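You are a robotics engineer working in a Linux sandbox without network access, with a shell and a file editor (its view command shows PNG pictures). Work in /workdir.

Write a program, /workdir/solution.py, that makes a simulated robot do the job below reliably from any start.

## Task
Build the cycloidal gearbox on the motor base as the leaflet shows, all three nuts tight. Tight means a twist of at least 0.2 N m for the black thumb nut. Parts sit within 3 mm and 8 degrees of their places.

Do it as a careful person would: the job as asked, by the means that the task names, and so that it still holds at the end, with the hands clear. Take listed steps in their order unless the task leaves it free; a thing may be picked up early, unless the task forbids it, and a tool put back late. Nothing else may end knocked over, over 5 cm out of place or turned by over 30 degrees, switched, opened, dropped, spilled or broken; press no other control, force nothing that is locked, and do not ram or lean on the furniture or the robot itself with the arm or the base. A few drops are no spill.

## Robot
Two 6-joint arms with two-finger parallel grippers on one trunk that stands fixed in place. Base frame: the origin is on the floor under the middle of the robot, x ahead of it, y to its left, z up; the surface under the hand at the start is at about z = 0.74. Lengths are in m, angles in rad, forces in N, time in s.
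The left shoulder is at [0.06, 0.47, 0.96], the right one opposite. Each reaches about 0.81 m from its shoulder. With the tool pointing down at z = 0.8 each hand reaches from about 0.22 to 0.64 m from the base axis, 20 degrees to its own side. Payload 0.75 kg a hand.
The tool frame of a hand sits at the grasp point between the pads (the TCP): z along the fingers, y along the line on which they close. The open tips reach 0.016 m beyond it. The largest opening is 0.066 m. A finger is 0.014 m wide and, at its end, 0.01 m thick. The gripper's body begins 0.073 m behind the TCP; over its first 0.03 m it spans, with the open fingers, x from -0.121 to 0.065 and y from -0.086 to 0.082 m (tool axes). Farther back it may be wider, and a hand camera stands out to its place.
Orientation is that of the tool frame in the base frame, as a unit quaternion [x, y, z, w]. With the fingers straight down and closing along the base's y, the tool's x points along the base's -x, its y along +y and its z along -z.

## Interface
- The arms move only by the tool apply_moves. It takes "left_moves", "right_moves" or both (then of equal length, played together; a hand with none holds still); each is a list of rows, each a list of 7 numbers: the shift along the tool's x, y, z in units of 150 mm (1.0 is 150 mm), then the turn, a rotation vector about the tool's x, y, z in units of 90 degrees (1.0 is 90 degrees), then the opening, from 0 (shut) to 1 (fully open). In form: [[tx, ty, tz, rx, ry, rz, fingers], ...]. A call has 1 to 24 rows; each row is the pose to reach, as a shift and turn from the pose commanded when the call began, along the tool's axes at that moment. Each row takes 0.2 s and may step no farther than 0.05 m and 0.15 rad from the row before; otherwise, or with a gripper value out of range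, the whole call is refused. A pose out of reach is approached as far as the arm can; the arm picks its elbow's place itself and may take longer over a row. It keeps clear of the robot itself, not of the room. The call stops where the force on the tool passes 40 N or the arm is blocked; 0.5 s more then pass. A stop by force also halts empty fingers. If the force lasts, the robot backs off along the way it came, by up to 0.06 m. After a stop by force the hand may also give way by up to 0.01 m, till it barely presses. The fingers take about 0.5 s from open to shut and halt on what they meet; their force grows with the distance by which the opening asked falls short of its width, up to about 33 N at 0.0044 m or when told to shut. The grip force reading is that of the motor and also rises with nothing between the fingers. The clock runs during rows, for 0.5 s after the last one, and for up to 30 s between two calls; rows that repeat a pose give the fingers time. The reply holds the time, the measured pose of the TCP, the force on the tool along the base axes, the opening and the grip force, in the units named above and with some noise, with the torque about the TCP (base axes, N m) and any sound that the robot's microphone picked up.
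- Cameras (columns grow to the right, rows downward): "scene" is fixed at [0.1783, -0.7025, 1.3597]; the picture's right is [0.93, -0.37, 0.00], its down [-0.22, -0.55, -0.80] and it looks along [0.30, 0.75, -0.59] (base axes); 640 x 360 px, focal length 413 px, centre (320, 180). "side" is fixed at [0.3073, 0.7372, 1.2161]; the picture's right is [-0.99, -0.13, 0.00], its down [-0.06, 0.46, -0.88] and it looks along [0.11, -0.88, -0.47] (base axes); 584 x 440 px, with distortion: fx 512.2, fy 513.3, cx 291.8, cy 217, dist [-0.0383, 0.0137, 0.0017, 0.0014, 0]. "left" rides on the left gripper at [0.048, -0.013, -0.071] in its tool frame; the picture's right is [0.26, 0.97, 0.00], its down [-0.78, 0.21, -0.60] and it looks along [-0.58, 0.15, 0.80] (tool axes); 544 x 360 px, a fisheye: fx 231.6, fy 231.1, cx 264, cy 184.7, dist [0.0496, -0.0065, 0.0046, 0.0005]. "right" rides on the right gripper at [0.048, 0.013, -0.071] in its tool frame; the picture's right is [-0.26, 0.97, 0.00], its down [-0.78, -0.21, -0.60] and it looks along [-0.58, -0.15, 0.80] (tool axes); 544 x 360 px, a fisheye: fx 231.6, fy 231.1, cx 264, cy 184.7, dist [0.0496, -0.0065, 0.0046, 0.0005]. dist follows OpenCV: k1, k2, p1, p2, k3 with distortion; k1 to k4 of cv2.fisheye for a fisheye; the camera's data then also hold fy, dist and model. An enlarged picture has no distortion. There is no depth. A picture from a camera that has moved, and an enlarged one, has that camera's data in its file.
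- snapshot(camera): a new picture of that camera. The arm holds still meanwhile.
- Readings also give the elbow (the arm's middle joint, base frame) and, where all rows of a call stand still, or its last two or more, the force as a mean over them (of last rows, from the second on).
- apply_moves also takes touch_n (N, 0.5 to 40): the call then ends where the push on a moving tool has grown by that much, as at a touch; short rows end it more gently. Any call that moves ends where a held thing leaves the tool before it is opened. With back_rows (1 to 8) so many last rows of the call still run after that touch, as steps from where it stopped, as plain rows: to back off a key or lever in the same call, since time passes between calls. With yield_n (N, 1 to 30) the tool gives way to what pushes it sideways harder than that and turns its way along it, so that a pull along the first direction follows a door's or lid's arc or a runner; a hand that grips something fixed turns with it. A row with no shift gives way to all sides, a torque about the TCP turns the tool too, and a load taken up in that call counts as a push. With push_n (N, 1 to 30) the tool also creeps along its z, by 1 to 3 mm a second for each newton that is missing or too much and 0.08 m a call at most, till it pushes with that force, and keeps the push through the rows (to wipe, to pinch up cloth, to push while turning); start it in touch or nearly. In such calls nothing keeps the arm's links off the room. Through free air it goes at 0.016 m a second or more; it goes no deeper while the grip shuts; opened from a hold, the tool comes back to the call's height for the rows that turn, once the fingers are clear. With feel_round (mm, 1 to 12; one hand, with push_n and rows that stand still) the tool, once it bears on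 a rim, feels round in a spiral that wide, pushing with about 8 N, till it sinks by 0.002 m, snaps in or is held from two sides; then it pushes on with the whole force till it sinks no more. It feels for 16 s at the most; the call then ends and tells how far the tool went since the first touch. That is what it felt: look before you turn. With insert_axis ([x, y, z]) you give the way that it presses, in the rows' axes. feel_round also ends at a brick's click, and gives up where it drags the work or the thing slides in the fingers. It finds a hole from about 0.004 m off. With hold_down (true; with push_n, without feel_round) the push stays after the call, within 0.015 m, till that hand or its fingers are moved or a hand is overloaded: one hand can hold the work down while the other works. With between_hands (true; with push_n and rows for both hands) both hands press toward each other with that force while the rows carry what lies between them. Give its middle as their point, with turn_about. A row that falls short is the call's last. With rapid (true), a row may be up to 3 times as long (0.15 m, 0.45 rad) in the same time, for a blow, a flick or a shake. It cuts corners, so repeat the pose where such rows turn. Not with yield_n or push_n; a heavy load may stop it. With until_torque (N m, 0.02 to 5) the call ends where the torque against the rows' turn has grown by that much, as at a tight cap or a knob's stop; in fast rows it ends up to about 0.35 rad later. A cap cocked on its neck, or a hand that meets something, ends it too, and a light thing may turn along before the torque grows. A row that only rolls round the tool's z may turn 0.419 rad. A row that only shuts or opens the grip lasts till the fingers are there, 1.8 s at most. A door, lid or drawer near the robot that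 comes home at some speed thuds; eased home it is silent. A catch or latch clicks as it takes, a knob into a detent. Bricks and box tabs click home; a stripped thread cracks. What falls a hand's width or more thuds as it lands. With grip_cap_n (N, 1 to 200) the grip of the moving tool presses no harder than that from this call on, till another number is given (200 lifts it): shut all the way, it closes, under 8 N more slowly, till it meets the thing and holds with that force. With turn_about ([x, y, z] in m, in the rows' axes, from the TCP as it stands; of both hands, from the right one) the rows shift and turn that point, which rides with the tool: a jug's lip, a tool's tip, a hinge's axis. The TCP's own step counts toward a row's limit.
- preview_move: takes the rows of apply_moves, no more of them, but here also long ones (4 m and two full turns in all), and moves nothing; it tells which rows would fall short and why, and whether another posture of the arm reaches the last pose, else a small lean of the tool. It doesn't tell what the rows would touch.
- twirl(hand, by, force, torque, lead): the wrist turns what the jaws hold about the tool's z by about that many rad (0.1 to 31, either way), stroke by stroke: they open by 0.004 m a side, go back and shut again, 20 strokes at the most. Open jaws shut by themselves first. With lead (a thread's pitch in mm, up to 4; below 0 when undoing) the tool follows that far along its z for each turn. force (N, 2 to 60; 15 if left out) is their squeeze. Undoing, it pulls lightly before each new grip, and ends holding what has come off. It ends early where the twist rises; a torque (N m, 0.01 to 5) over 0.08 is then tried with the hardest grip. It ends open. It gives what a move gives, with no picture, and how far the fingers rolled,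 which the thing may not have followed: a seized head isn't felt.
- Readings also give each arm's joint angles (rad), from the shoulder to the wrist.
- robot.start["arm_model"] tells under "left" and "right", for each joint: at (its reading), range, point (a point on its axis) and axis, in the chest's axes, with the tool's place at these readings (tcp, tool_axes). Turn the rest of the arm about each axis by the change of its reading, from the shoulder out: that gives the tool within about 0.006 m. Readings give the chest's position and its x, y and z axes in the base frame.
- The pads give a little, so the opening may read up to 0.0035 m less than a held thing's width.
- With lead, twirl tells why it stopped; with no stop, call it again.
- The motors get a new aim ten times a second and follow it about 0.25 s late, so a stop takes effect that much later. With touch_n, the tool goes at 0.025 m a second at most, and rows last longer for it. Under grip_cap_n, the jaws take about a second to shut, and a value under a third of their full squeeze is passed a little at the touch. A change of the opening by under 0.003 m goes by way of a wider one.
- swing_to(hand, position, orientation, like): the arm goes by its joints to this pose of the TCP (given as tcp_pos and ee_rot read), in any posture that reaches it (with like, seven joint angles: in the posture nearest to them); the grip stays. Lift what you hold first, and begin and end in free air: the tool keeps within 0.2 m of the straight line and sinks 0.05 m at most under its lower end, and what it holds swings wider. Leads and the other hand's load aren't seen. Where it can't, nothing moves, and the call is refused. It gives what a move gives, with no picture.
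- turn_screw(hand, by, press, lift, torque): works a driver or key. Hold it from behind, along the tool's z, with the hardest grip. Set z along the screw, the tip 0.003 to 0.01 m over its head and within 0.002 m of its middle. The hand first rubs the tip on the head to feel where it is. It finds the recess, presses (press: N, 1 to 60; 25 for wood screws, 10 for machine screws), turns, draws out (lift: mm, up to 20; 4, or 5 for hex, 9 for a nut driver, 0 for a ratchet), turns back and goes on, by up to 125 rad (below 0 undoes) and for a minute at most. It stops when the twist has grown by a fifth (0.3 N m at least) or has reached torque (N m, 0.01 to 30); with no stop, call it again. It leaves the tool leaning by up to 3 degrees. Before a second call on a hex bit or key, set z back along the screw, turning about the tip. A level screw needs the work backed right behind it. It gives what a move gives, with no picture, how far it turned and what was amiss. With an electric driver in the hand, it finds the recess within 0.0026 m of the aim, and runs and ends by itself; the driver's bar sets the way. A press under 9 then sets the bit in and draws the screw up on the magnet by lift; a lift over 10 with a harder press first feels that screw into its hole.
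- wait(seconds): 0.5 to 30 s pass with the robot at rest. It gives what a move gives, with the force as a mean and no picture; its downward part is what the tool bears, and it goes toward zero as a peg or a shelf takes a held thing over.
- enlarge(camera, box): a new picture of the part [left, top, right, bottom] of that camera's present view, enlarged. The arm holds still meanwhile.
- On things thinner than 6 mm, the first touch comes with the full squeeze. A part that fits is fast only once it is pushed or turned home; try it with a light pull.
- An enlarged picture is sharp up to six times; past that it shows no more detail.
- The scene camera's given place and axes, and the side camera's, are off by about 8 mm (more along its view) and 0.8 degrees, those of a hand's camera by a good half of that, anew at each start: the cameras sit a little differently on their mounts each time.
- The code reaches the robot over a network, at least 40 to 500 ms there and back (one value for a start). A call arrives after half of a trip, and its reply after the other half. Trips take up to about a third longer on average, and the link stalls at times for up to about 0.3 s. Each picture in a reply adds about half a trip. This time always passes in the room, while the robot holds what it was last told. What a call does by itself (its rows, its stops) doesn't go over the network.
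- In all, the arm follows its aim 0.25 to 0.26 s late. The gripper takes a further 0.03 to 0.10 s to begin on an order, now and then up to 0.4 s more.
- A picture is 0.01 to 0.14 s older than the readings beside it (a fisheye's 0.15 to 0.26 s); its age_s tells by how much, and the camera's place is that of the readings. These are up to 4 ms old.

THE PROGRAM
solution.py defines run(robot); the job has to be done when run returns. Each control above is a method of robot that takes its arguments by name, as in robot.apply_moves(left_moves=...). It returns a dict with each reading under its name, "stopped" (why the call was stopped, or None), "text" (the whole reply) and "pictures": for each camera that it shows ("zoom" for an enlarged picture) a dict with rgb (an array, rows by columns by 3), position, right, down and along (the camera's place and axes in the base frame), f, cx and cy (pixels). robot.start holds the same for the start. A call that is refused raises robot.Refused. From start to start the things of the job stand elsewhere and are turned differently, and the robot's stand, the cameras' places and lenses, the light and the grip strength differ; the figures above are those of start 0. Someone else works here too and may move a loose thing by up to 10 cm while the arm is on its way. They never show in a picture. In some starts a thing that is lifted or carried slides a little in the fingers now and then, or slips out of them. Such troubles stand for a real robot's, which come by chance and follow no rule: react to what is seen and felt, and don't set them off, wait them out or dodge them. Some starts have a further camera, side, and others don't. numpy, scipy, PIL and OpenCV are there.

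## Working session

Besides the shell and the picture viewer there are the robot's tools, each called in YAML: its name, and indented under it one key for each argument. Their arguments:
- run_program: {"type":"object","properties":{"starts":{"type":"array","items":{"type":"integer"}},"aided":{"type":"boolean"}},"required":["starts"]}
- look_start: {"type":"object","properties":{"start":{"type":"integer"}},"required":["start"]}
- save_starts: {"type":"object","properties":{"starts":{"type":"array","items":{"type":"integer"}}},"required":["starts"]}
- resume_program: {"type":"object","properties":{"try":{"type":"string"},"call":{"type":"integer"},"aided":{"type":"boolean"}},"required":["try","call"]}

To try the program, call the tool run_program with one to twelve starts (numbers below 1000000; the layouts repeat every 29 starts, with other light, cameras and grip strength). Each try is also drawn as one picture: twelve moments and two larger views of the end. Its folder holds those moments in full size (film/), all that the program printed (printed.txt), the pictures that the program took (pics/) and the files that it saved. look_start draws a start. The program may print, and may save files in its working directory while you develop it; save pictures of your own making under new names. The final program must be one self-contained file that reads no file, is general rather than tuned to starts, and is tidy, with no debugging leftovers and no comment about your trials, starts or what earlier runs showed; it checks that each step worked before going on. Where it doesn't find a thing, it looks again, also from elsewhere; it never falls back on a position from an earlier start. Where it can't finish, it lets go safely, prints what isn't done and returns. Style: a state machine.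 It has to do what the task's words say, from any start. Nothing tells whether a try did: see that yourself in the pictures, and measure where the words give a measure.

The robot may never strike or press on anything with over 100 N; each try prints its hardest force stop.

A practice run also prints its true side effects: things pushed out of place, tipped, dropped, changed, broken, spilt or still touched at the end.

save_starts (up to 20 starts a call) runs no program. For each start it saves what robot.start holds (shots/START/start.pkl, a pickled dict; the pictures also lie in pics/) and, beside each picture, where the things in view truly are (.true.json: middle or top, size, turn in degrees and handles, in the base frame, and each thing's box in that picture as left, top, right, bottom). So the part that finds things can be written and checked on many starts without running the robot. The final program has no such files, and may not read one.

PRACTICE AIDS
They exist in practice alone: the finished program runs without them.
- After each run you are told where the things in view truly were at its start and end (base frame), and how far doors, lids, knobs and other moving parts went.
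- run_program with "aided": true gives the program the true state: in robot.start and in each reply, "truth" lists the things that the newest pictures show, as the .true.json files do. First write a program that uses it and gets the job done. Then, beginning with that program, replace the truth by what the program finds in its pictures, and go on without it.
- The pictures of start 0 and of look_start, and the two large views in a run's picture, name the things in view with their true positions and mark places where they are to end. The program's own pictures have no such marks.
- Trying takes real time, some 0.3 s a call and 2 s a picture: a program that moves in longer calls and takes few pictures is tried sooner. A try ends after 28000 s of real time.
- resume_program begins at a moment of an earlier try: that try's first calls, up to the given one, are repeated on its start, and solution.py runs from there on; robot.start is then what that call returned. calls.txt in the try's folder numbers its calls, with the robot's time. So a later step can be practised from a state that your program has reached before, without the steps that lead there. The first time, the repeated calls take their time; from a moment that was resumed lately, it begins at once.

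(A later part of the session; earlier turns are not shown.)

View /workdir/pics/m.png

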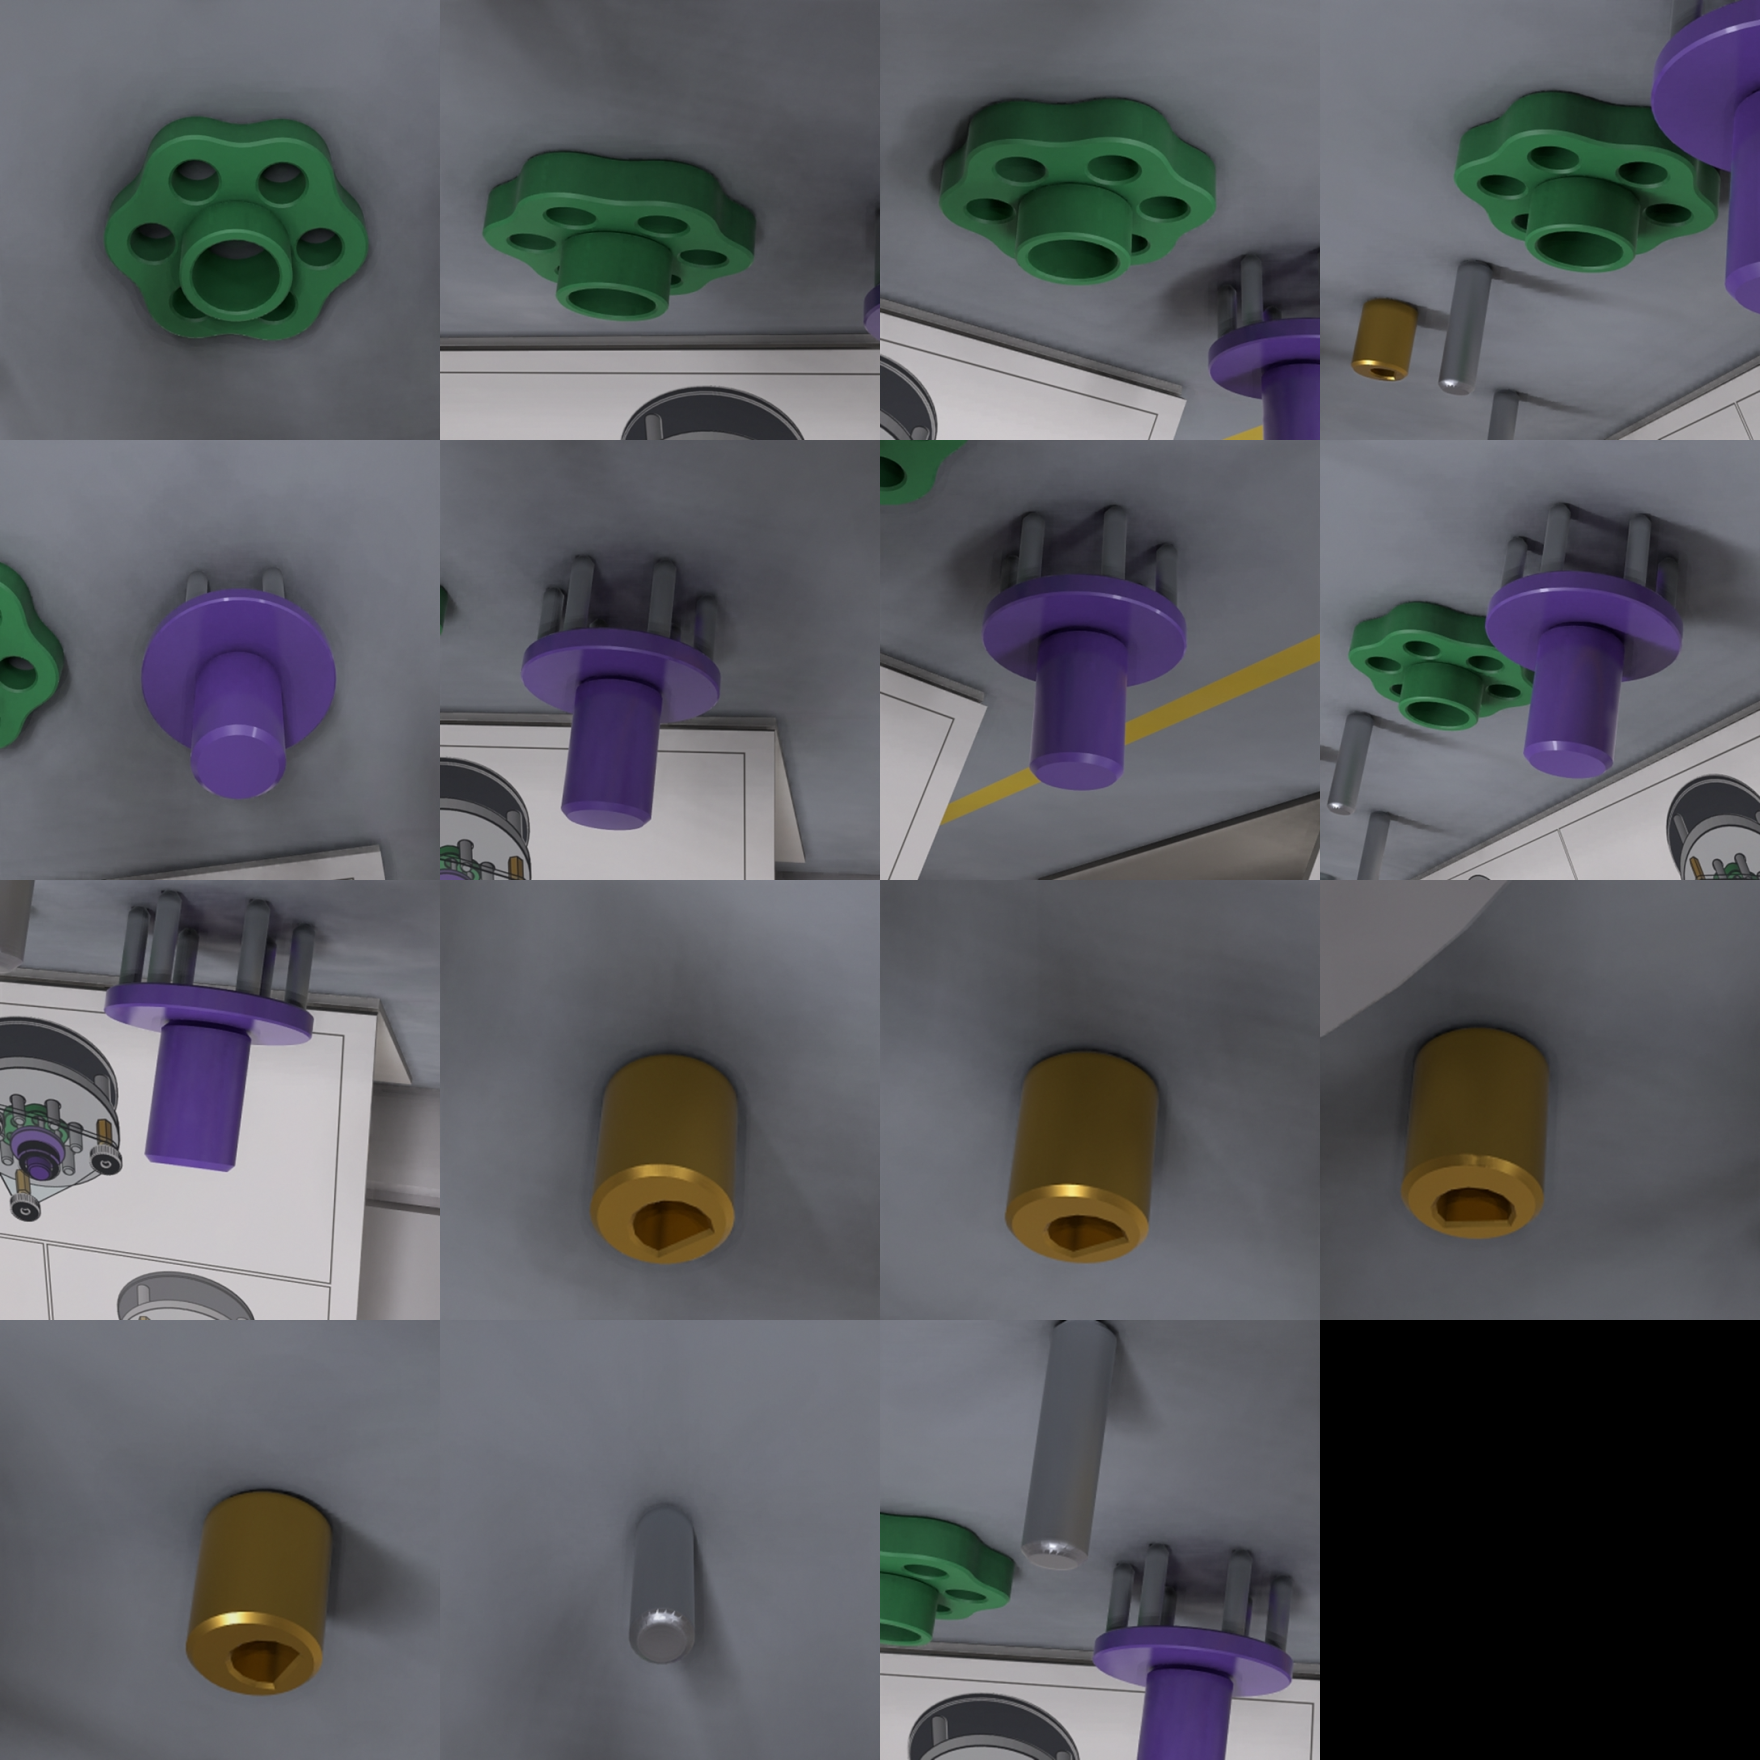

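View /workdir/pics/m0.png

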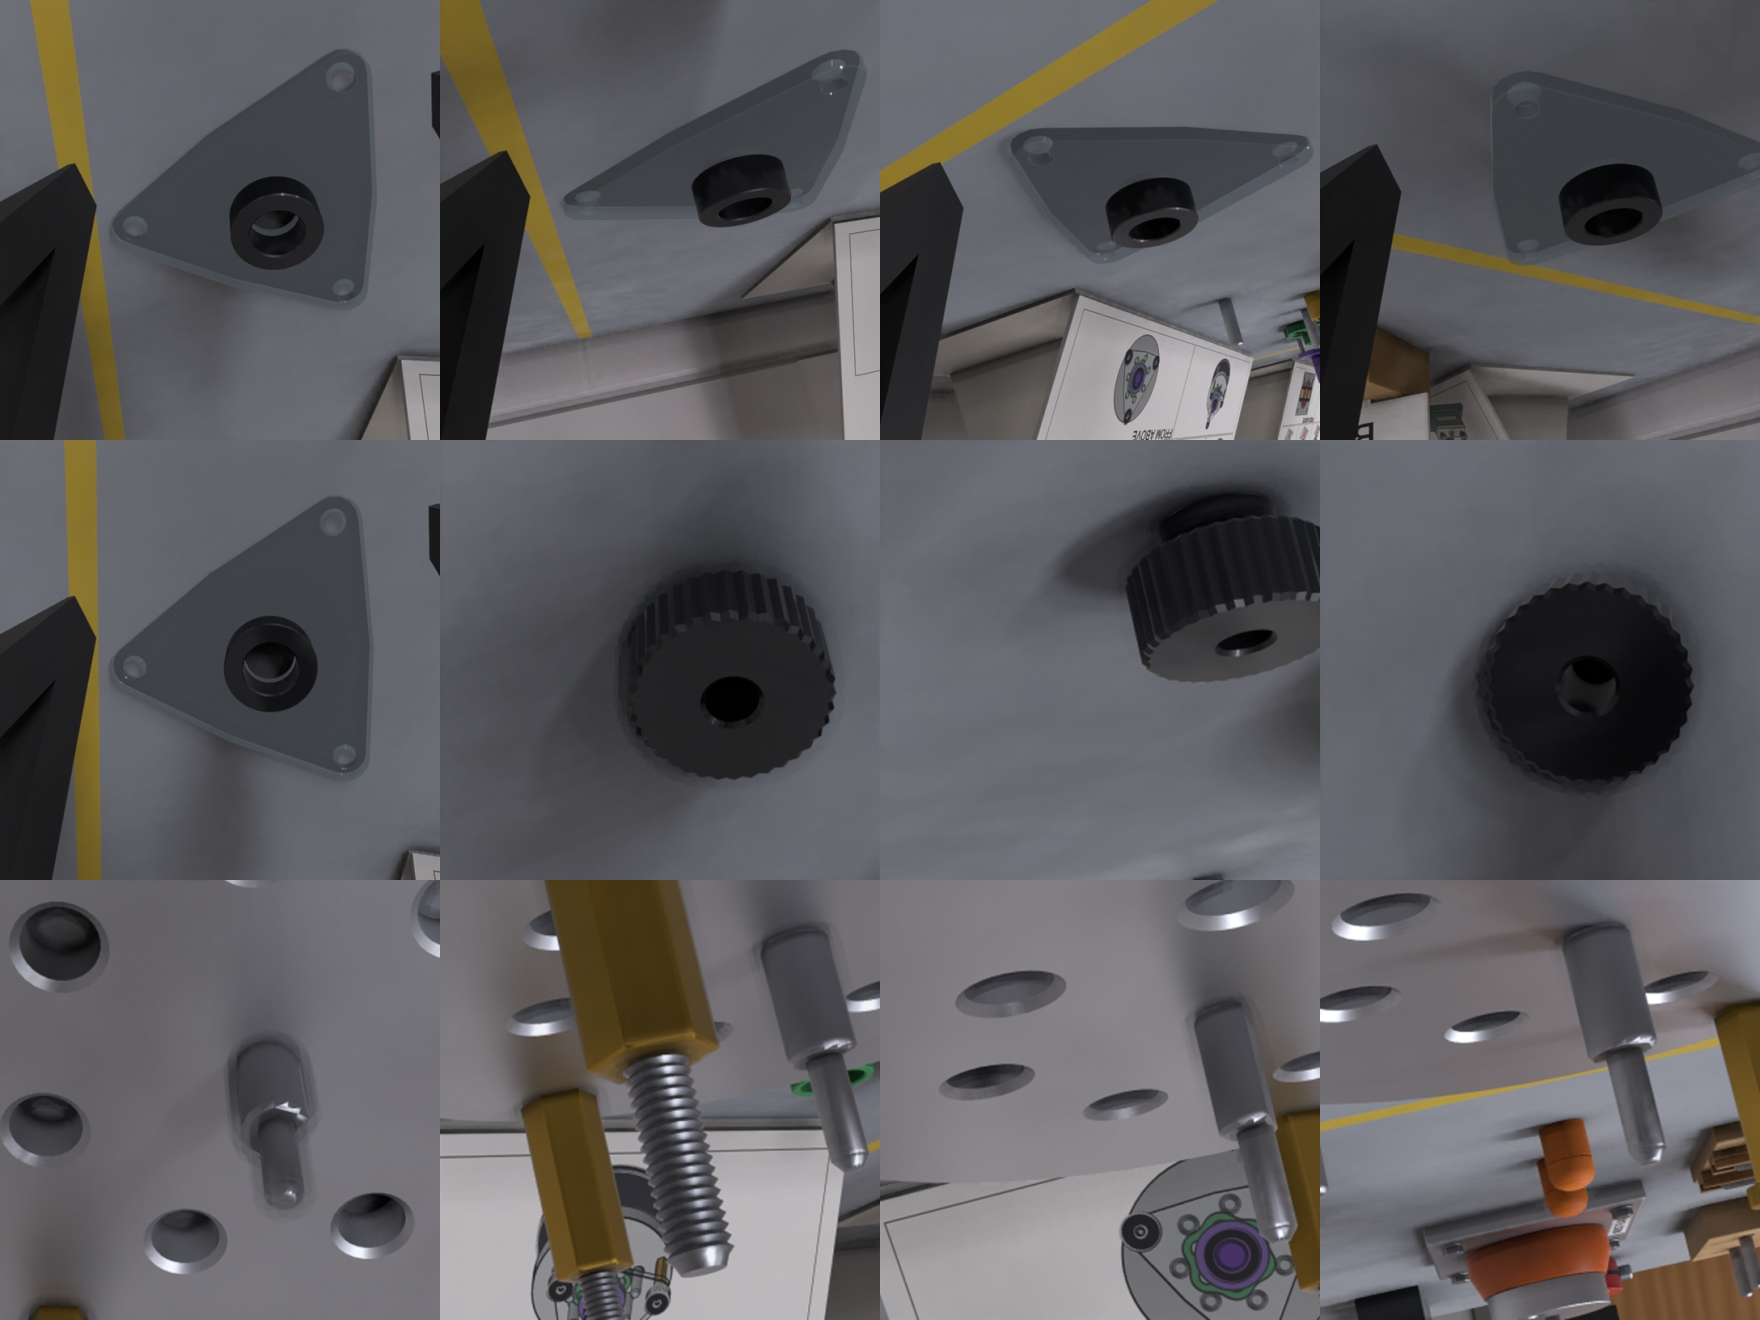

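View /workdir/pics/m1.png

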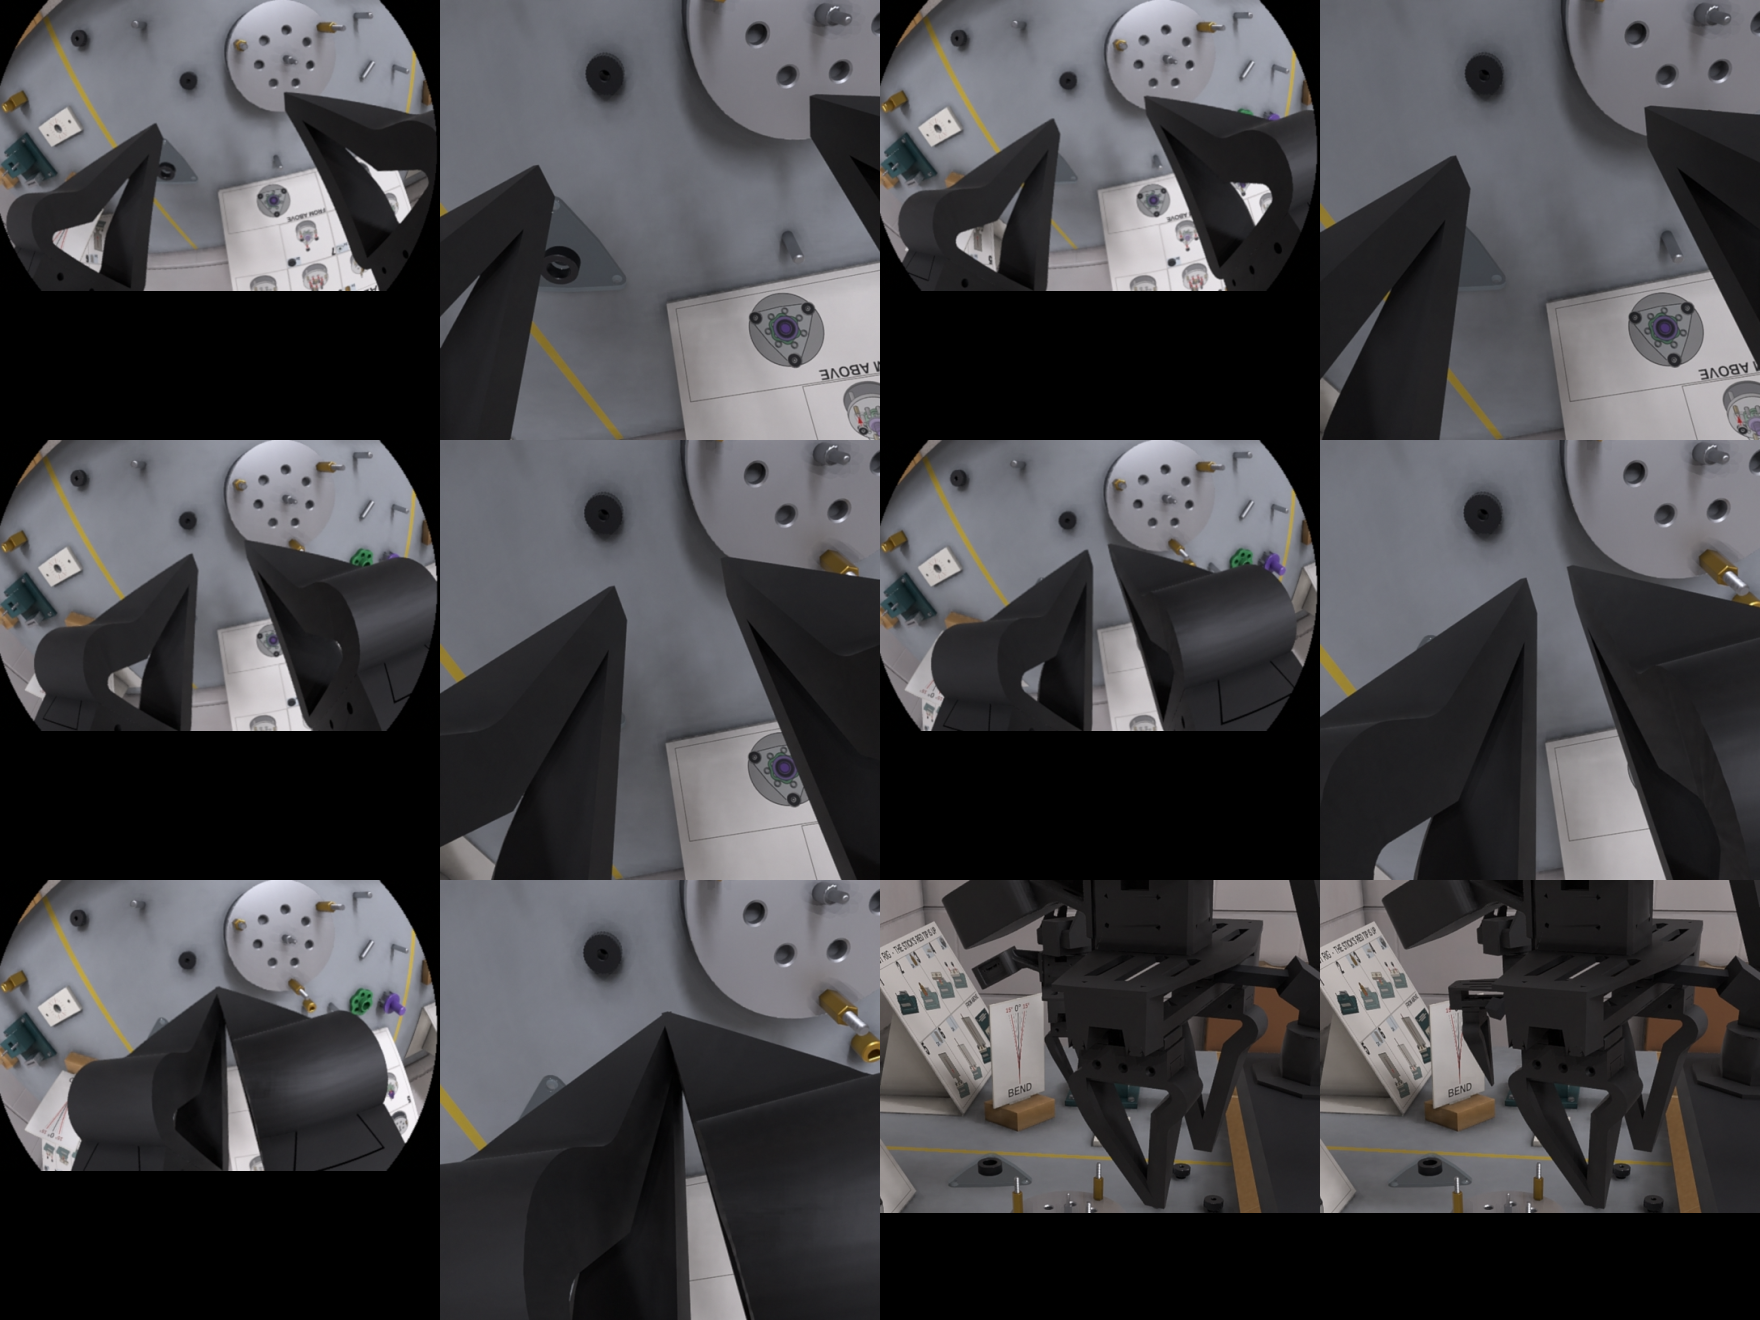

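```bash
cd /workdir; ls -la; cat kin.py; cat xlib2.py
```

```text
total 152
drwxr-xr-x  6 agent agent  4096 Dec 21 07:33 .
drwxr-xr-x 22 root  root   4096 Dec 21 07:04 ..
-rw-r--r--  1 agent agent 46112 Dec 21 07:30 D5.pkl
-rw-r--r--  1 agent agent  7828 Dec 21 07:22 fit0.py
-rw-r--r--  1 agent agent  1617 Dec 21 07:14 kin.py
-rw-r--r--  1 agent agent   504 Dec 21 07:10 lay.py
-rw-r--r--  1 agent agent   768 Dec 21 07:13 mont.py
drwxr-xr-x  2 agent agent  4096 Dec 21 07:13 pics
-rw-r--r--  1 agent agent 17188 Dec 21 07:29 ps5.pkl
drwxr-xr-x  8 agent agent  4096 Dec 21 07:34 runs
drwxr-xr-x 22 agent agent  4096 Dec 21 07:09 shots
-rw-r--r--  1 agent agent  7192 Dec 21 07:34 solution.py
drwxr-xr-x  3 agent agent  4096 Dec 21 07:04 start0
-rw-r--r--  1 agent agent   977 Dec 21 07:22 t1.py
-rw-r--r--  1 agent agent  1685 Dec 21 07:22 t2.py
-rw-r--r--  1 agent agent  2027 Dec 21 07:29 t3.py
-rw-r--r--  1 agent agent   743 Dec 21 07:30 t4.py
-rw-r--r--  1 agent agent   438 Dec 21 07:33 t5.py
-rw-r--r--  1 agent agent  1723 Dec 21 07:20 vis0.py
-rw-r--r--  1 agent agent  2163 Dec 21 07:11 xlib.py
-rw-r--r--  1 agent agent  3847 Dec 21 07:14 xlib2.py
import numpy as np
from scipy.spatial.transform import Rotation as Rot
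def Rx(a):
    c,s=np.cos(a),np.sin(a); return np.array([[1,0,0],[0,c,-s],[0,s,c]])
def Ry(a):
    c,s=np.cos(a),np.sin(a); return np.array([[c,0,s],[0,1,0],[-s,0,c]])
def Rz(a):
    c,s=np.cos(a),np.sin(a); return np.array([[c,-s,0],[s,c,0],[0,0,1]])
SIDE={'left':1,'right':-1}
UP=np.array([0.05955,0,0.3]); FORE=0.3; HAND=0.1998
def shoulder(h): return np.array([0.06,0.47*SIDE[h],0.96])
# canonical joints: yaw about +z, pitch, elbow, roll, pitch, roll (all in right-arm sign)
def canon(h,q7):
    q=np.array(q7,float)[[0,1,3,4,5,6]]
    if h=='left': q=q*[-1,1,1,-1,1,-1]
    return q
def frames(h,q,par=(0.05955,0.3,0.3,0.1998)):
    R0=Rz(q[0]); R1=R0@Ry(q[1]); R2=R1@Ry(q[2]); R3=R2@Rz(q[3]); R4=R3@Ry(q[4]); R5=R4@Rz(q[5])
    s=shoulder(h); e=s+R1@[par[0],0,par[1]]; w=e+R2[:,2]*par[2]; p=w+R5[:,2]*par[3]
    return p,R5,np.array([s,s,e,w,w,w]),np.array([R0[:,2],R1[:,1],R2[:,1],R3[:,2],R4[:,1],R5[:,2]])
def fk(h,q): return frames(h,q)[:2]
def jac(h,q):
    p,R,o,a=frames(h,q); return np.vstack([np.cross(a,p-o).T,a.T])
def ik(h,p,R,ref=None):
    w=p-R[:,2]*HAND-shoulder(h); q0=np.arctan2(w[1],w[0]); r=np.hypot(w[0],w[1]); d=np.linalg.norm(w)
    L=np.hypot(UP[0],UP[2]); a0=np.arctan2(UP[0],UP[2])
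    c=(d*d-L*L-FORE**2)/(2*L*FORE)
    if abs(c)>1: return None
    b=np.arccos(c); q1=np.arctan2(r,w[2])-np.arctan2(FORE*np.sin(b),L+FORE*np.cos(b))-a0; q2=b+a0
    M=(Rz(q0)@Ry(q1+q2)).T@R
    q4=np.arccos(np.clip(M[2,2],-1,1)); q3=np.arctan2(M[1,2],M[0,2]); q5=np.arctan2(M[2,1],-M[2,0])
    return np.array([q0,q1,q2,q3,q4,q5])
import pickle, time
np.set_printoptions(suppress=True,precision=4,linewidth=200)
DOWN=np.diag([-1.,1,-1])
LOG=[]
MOVES=[]
def mount(h):
    s=SIDE[h]
    r=np.array([0.2575*s,0.9663,0]); a=np.array([-0.5775,0.1539*s,0.8017]); a/=np.linalg.norm(a); r-=a*(a@r); r/=np.linalg.norm(r)
    return np.array([0.048,-0.013*s,-0.071]),np.array([r,np.cross(a,r),a]).T
def fish(P):
    P=np.atleast_2d(P); r=np.hypot(P[:,0],P[:,1]); t=np.arctan2(r,P[:,2]); t=t*(1+.0496*t**2-.0065*t**4+.0046*t**6+.0005*t**8)/np.maximum(r,1e-9)
    return np.c_[264+231.6*t*P[:,0],184.7+231.1*t*P[:,1]]
def ori(yaw,tilt,spin=0): return Rz(yaw)@Ry(-tilt)@DOWN@Rz(spin)
def radial(h,p): d=np.array(p)-shoulder(h); return np.arctan2(d[1],d[0])
class X:
    def __init__(s,robot):
        s.r=robot; s.last=robot.start; s.n=0
        s.cmd={h:s.pose(h) for h in('left','right')}; s.op={'left':1.,'right':1.}
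    def pose(s,h):
        return np.array(s.last[h+'_tcp_pos']),Rot.from_quat(s.last[h+'_ee_rot']).as_matrix()
    def q(s,h): return canon(h,s.last[h+'_joint angles'])
    def call(s,name,**k):
        t=time.time(); r=getattr(s.r,name)(**k); s.n+=1
        if 'left_tcp_pos' in r: s.last=r
        s.dt=time.time()-t
        return r
    def note(s,h,r,kind):
        p,R=s.cmd[h]; pm,Rm=s.pose(h)
        MOVES.append(dict(n=s.n,h=h,kind=kind,cmd=s.cmd[h],state={k:v for k,v in s.last.items() if k not in('pictures','text','truth')}))
        qc=ik(h,p,R)
        print(s.n,kind,h,'t',r['t'],'dt %.1f'%s.dt,'cmd',p,'err',(pm-p)*1e3,'dq',None if qc is None else (s.q(h)-qc)*1e3,'F',r[h+'_contact_force'],'w',r[h+'_width'],r['stopped'])
    def go(s,h,p,R,op=None,step=0.04,astep=0.14,hold=0,**k):
        if op is not None: s.op[h]=op
        p=np.array(p,float)
        while True:
            p0,R0=s.cmd[h]
            d=R0.T@(p-p0); w=Rot.from_matrix(R0.T@R).as_rotvec()
            n=max(1,int(np.ceil(max(np.linalg.norm(d)/step,np.linalg.norm(w)/astep))))
            m=min(n,24-hold)
            rows=[list(d*i/n/0.15)+list(w*i/n/(np.pi/2))+[s.op[h]] for i in range(1,m+1)]
            rows+=[rows[-1]]*hold
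            r=s.call('apply_moves',**{h+'_moves':rows},**k)
            s.cmd[h]=(p0+R0@d*m/n,R0@Rot.from_rotvec(w*m/n).as_matrix())
            if m==n or r['stopped']: break
        s.note(h,r,'go')
        return r
    def goq(s,h,q1,op=None,hold=0,speed=1.0,**k):
        if op is not None: s.op[h]=op
        q0=ik(h,*s.cmd[h]); 
        for j in (3,5): q0[j]+=2*np.pi*np.round((s.q(h)[j]-q0[j])/2/np.pi)
        P=[fk(h,q0+(q1-q0)*u) for u in np.linspace(0,1,21)]
        n=max(1,int(np.ceil(20/speed*max(max(np.linalg.norm(a[0]-b[0])/0.045,Rot.from_matrix(a[1].T@b[1]).magnitude()/0.14) for a,b in zip(P,P[1:])))))
        P=[fk(h,q0+(q1-q0)*i/n) for i in range(1,n+1)]; P+=[P[-1]]*hold
        for i in range(0,len(P),24):
            p0,R0=s.cmd[h]
            rows=[list(R0.T@(p-p0)/0.15)+list(Rot.from_matrix(R0.T@R).as_rotvec()/(np.pi/2))+[s.op[h]] for p,R in P[i:i+24]]
            r=s.call('apply_moves',**{h+'_moves':rows},**k); s.cmd[h]=P[i:i+24][-1]
        s.note(h,r,'goq')
        return r
    def wait(s,h,t=0.5):
        r=s.call('wait',seconds=t); s.note(h,r,'wait'); return r
    def box(s,h,P,rad):
        p,R=s.pose(h); t,M=mount(h); c=(R@M).T@(np.array(P)-p-R@t); u=fish(c)[0]; k=235*rad/np.linalg.norm(c)
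        return [int(max(0,u[0]-k)),int(max(0,u[1]-k)),int(min(544,u[0]+k)),int(min(360,u[1]+k))]
    def shot(s,cam,box=None,tag=''):
        r=s.call('enlarge',camera=cam,box=box) if box else s.call('snapshot',camera=cam)
        pic=list(r['pictures'].values())[0]
        LOG.append(dict(tag=tag,cam=cam,box=box,pic=pic,n=s.n,cmd=dict(s.cmd),state={k:v for k,v in s.last.items() if k not in('pictures','text')},truth=r.get('truth')))
        return pic
    def save(s): pickle.dump((LOG,MOVES),open('log.pkl','wb'))
```

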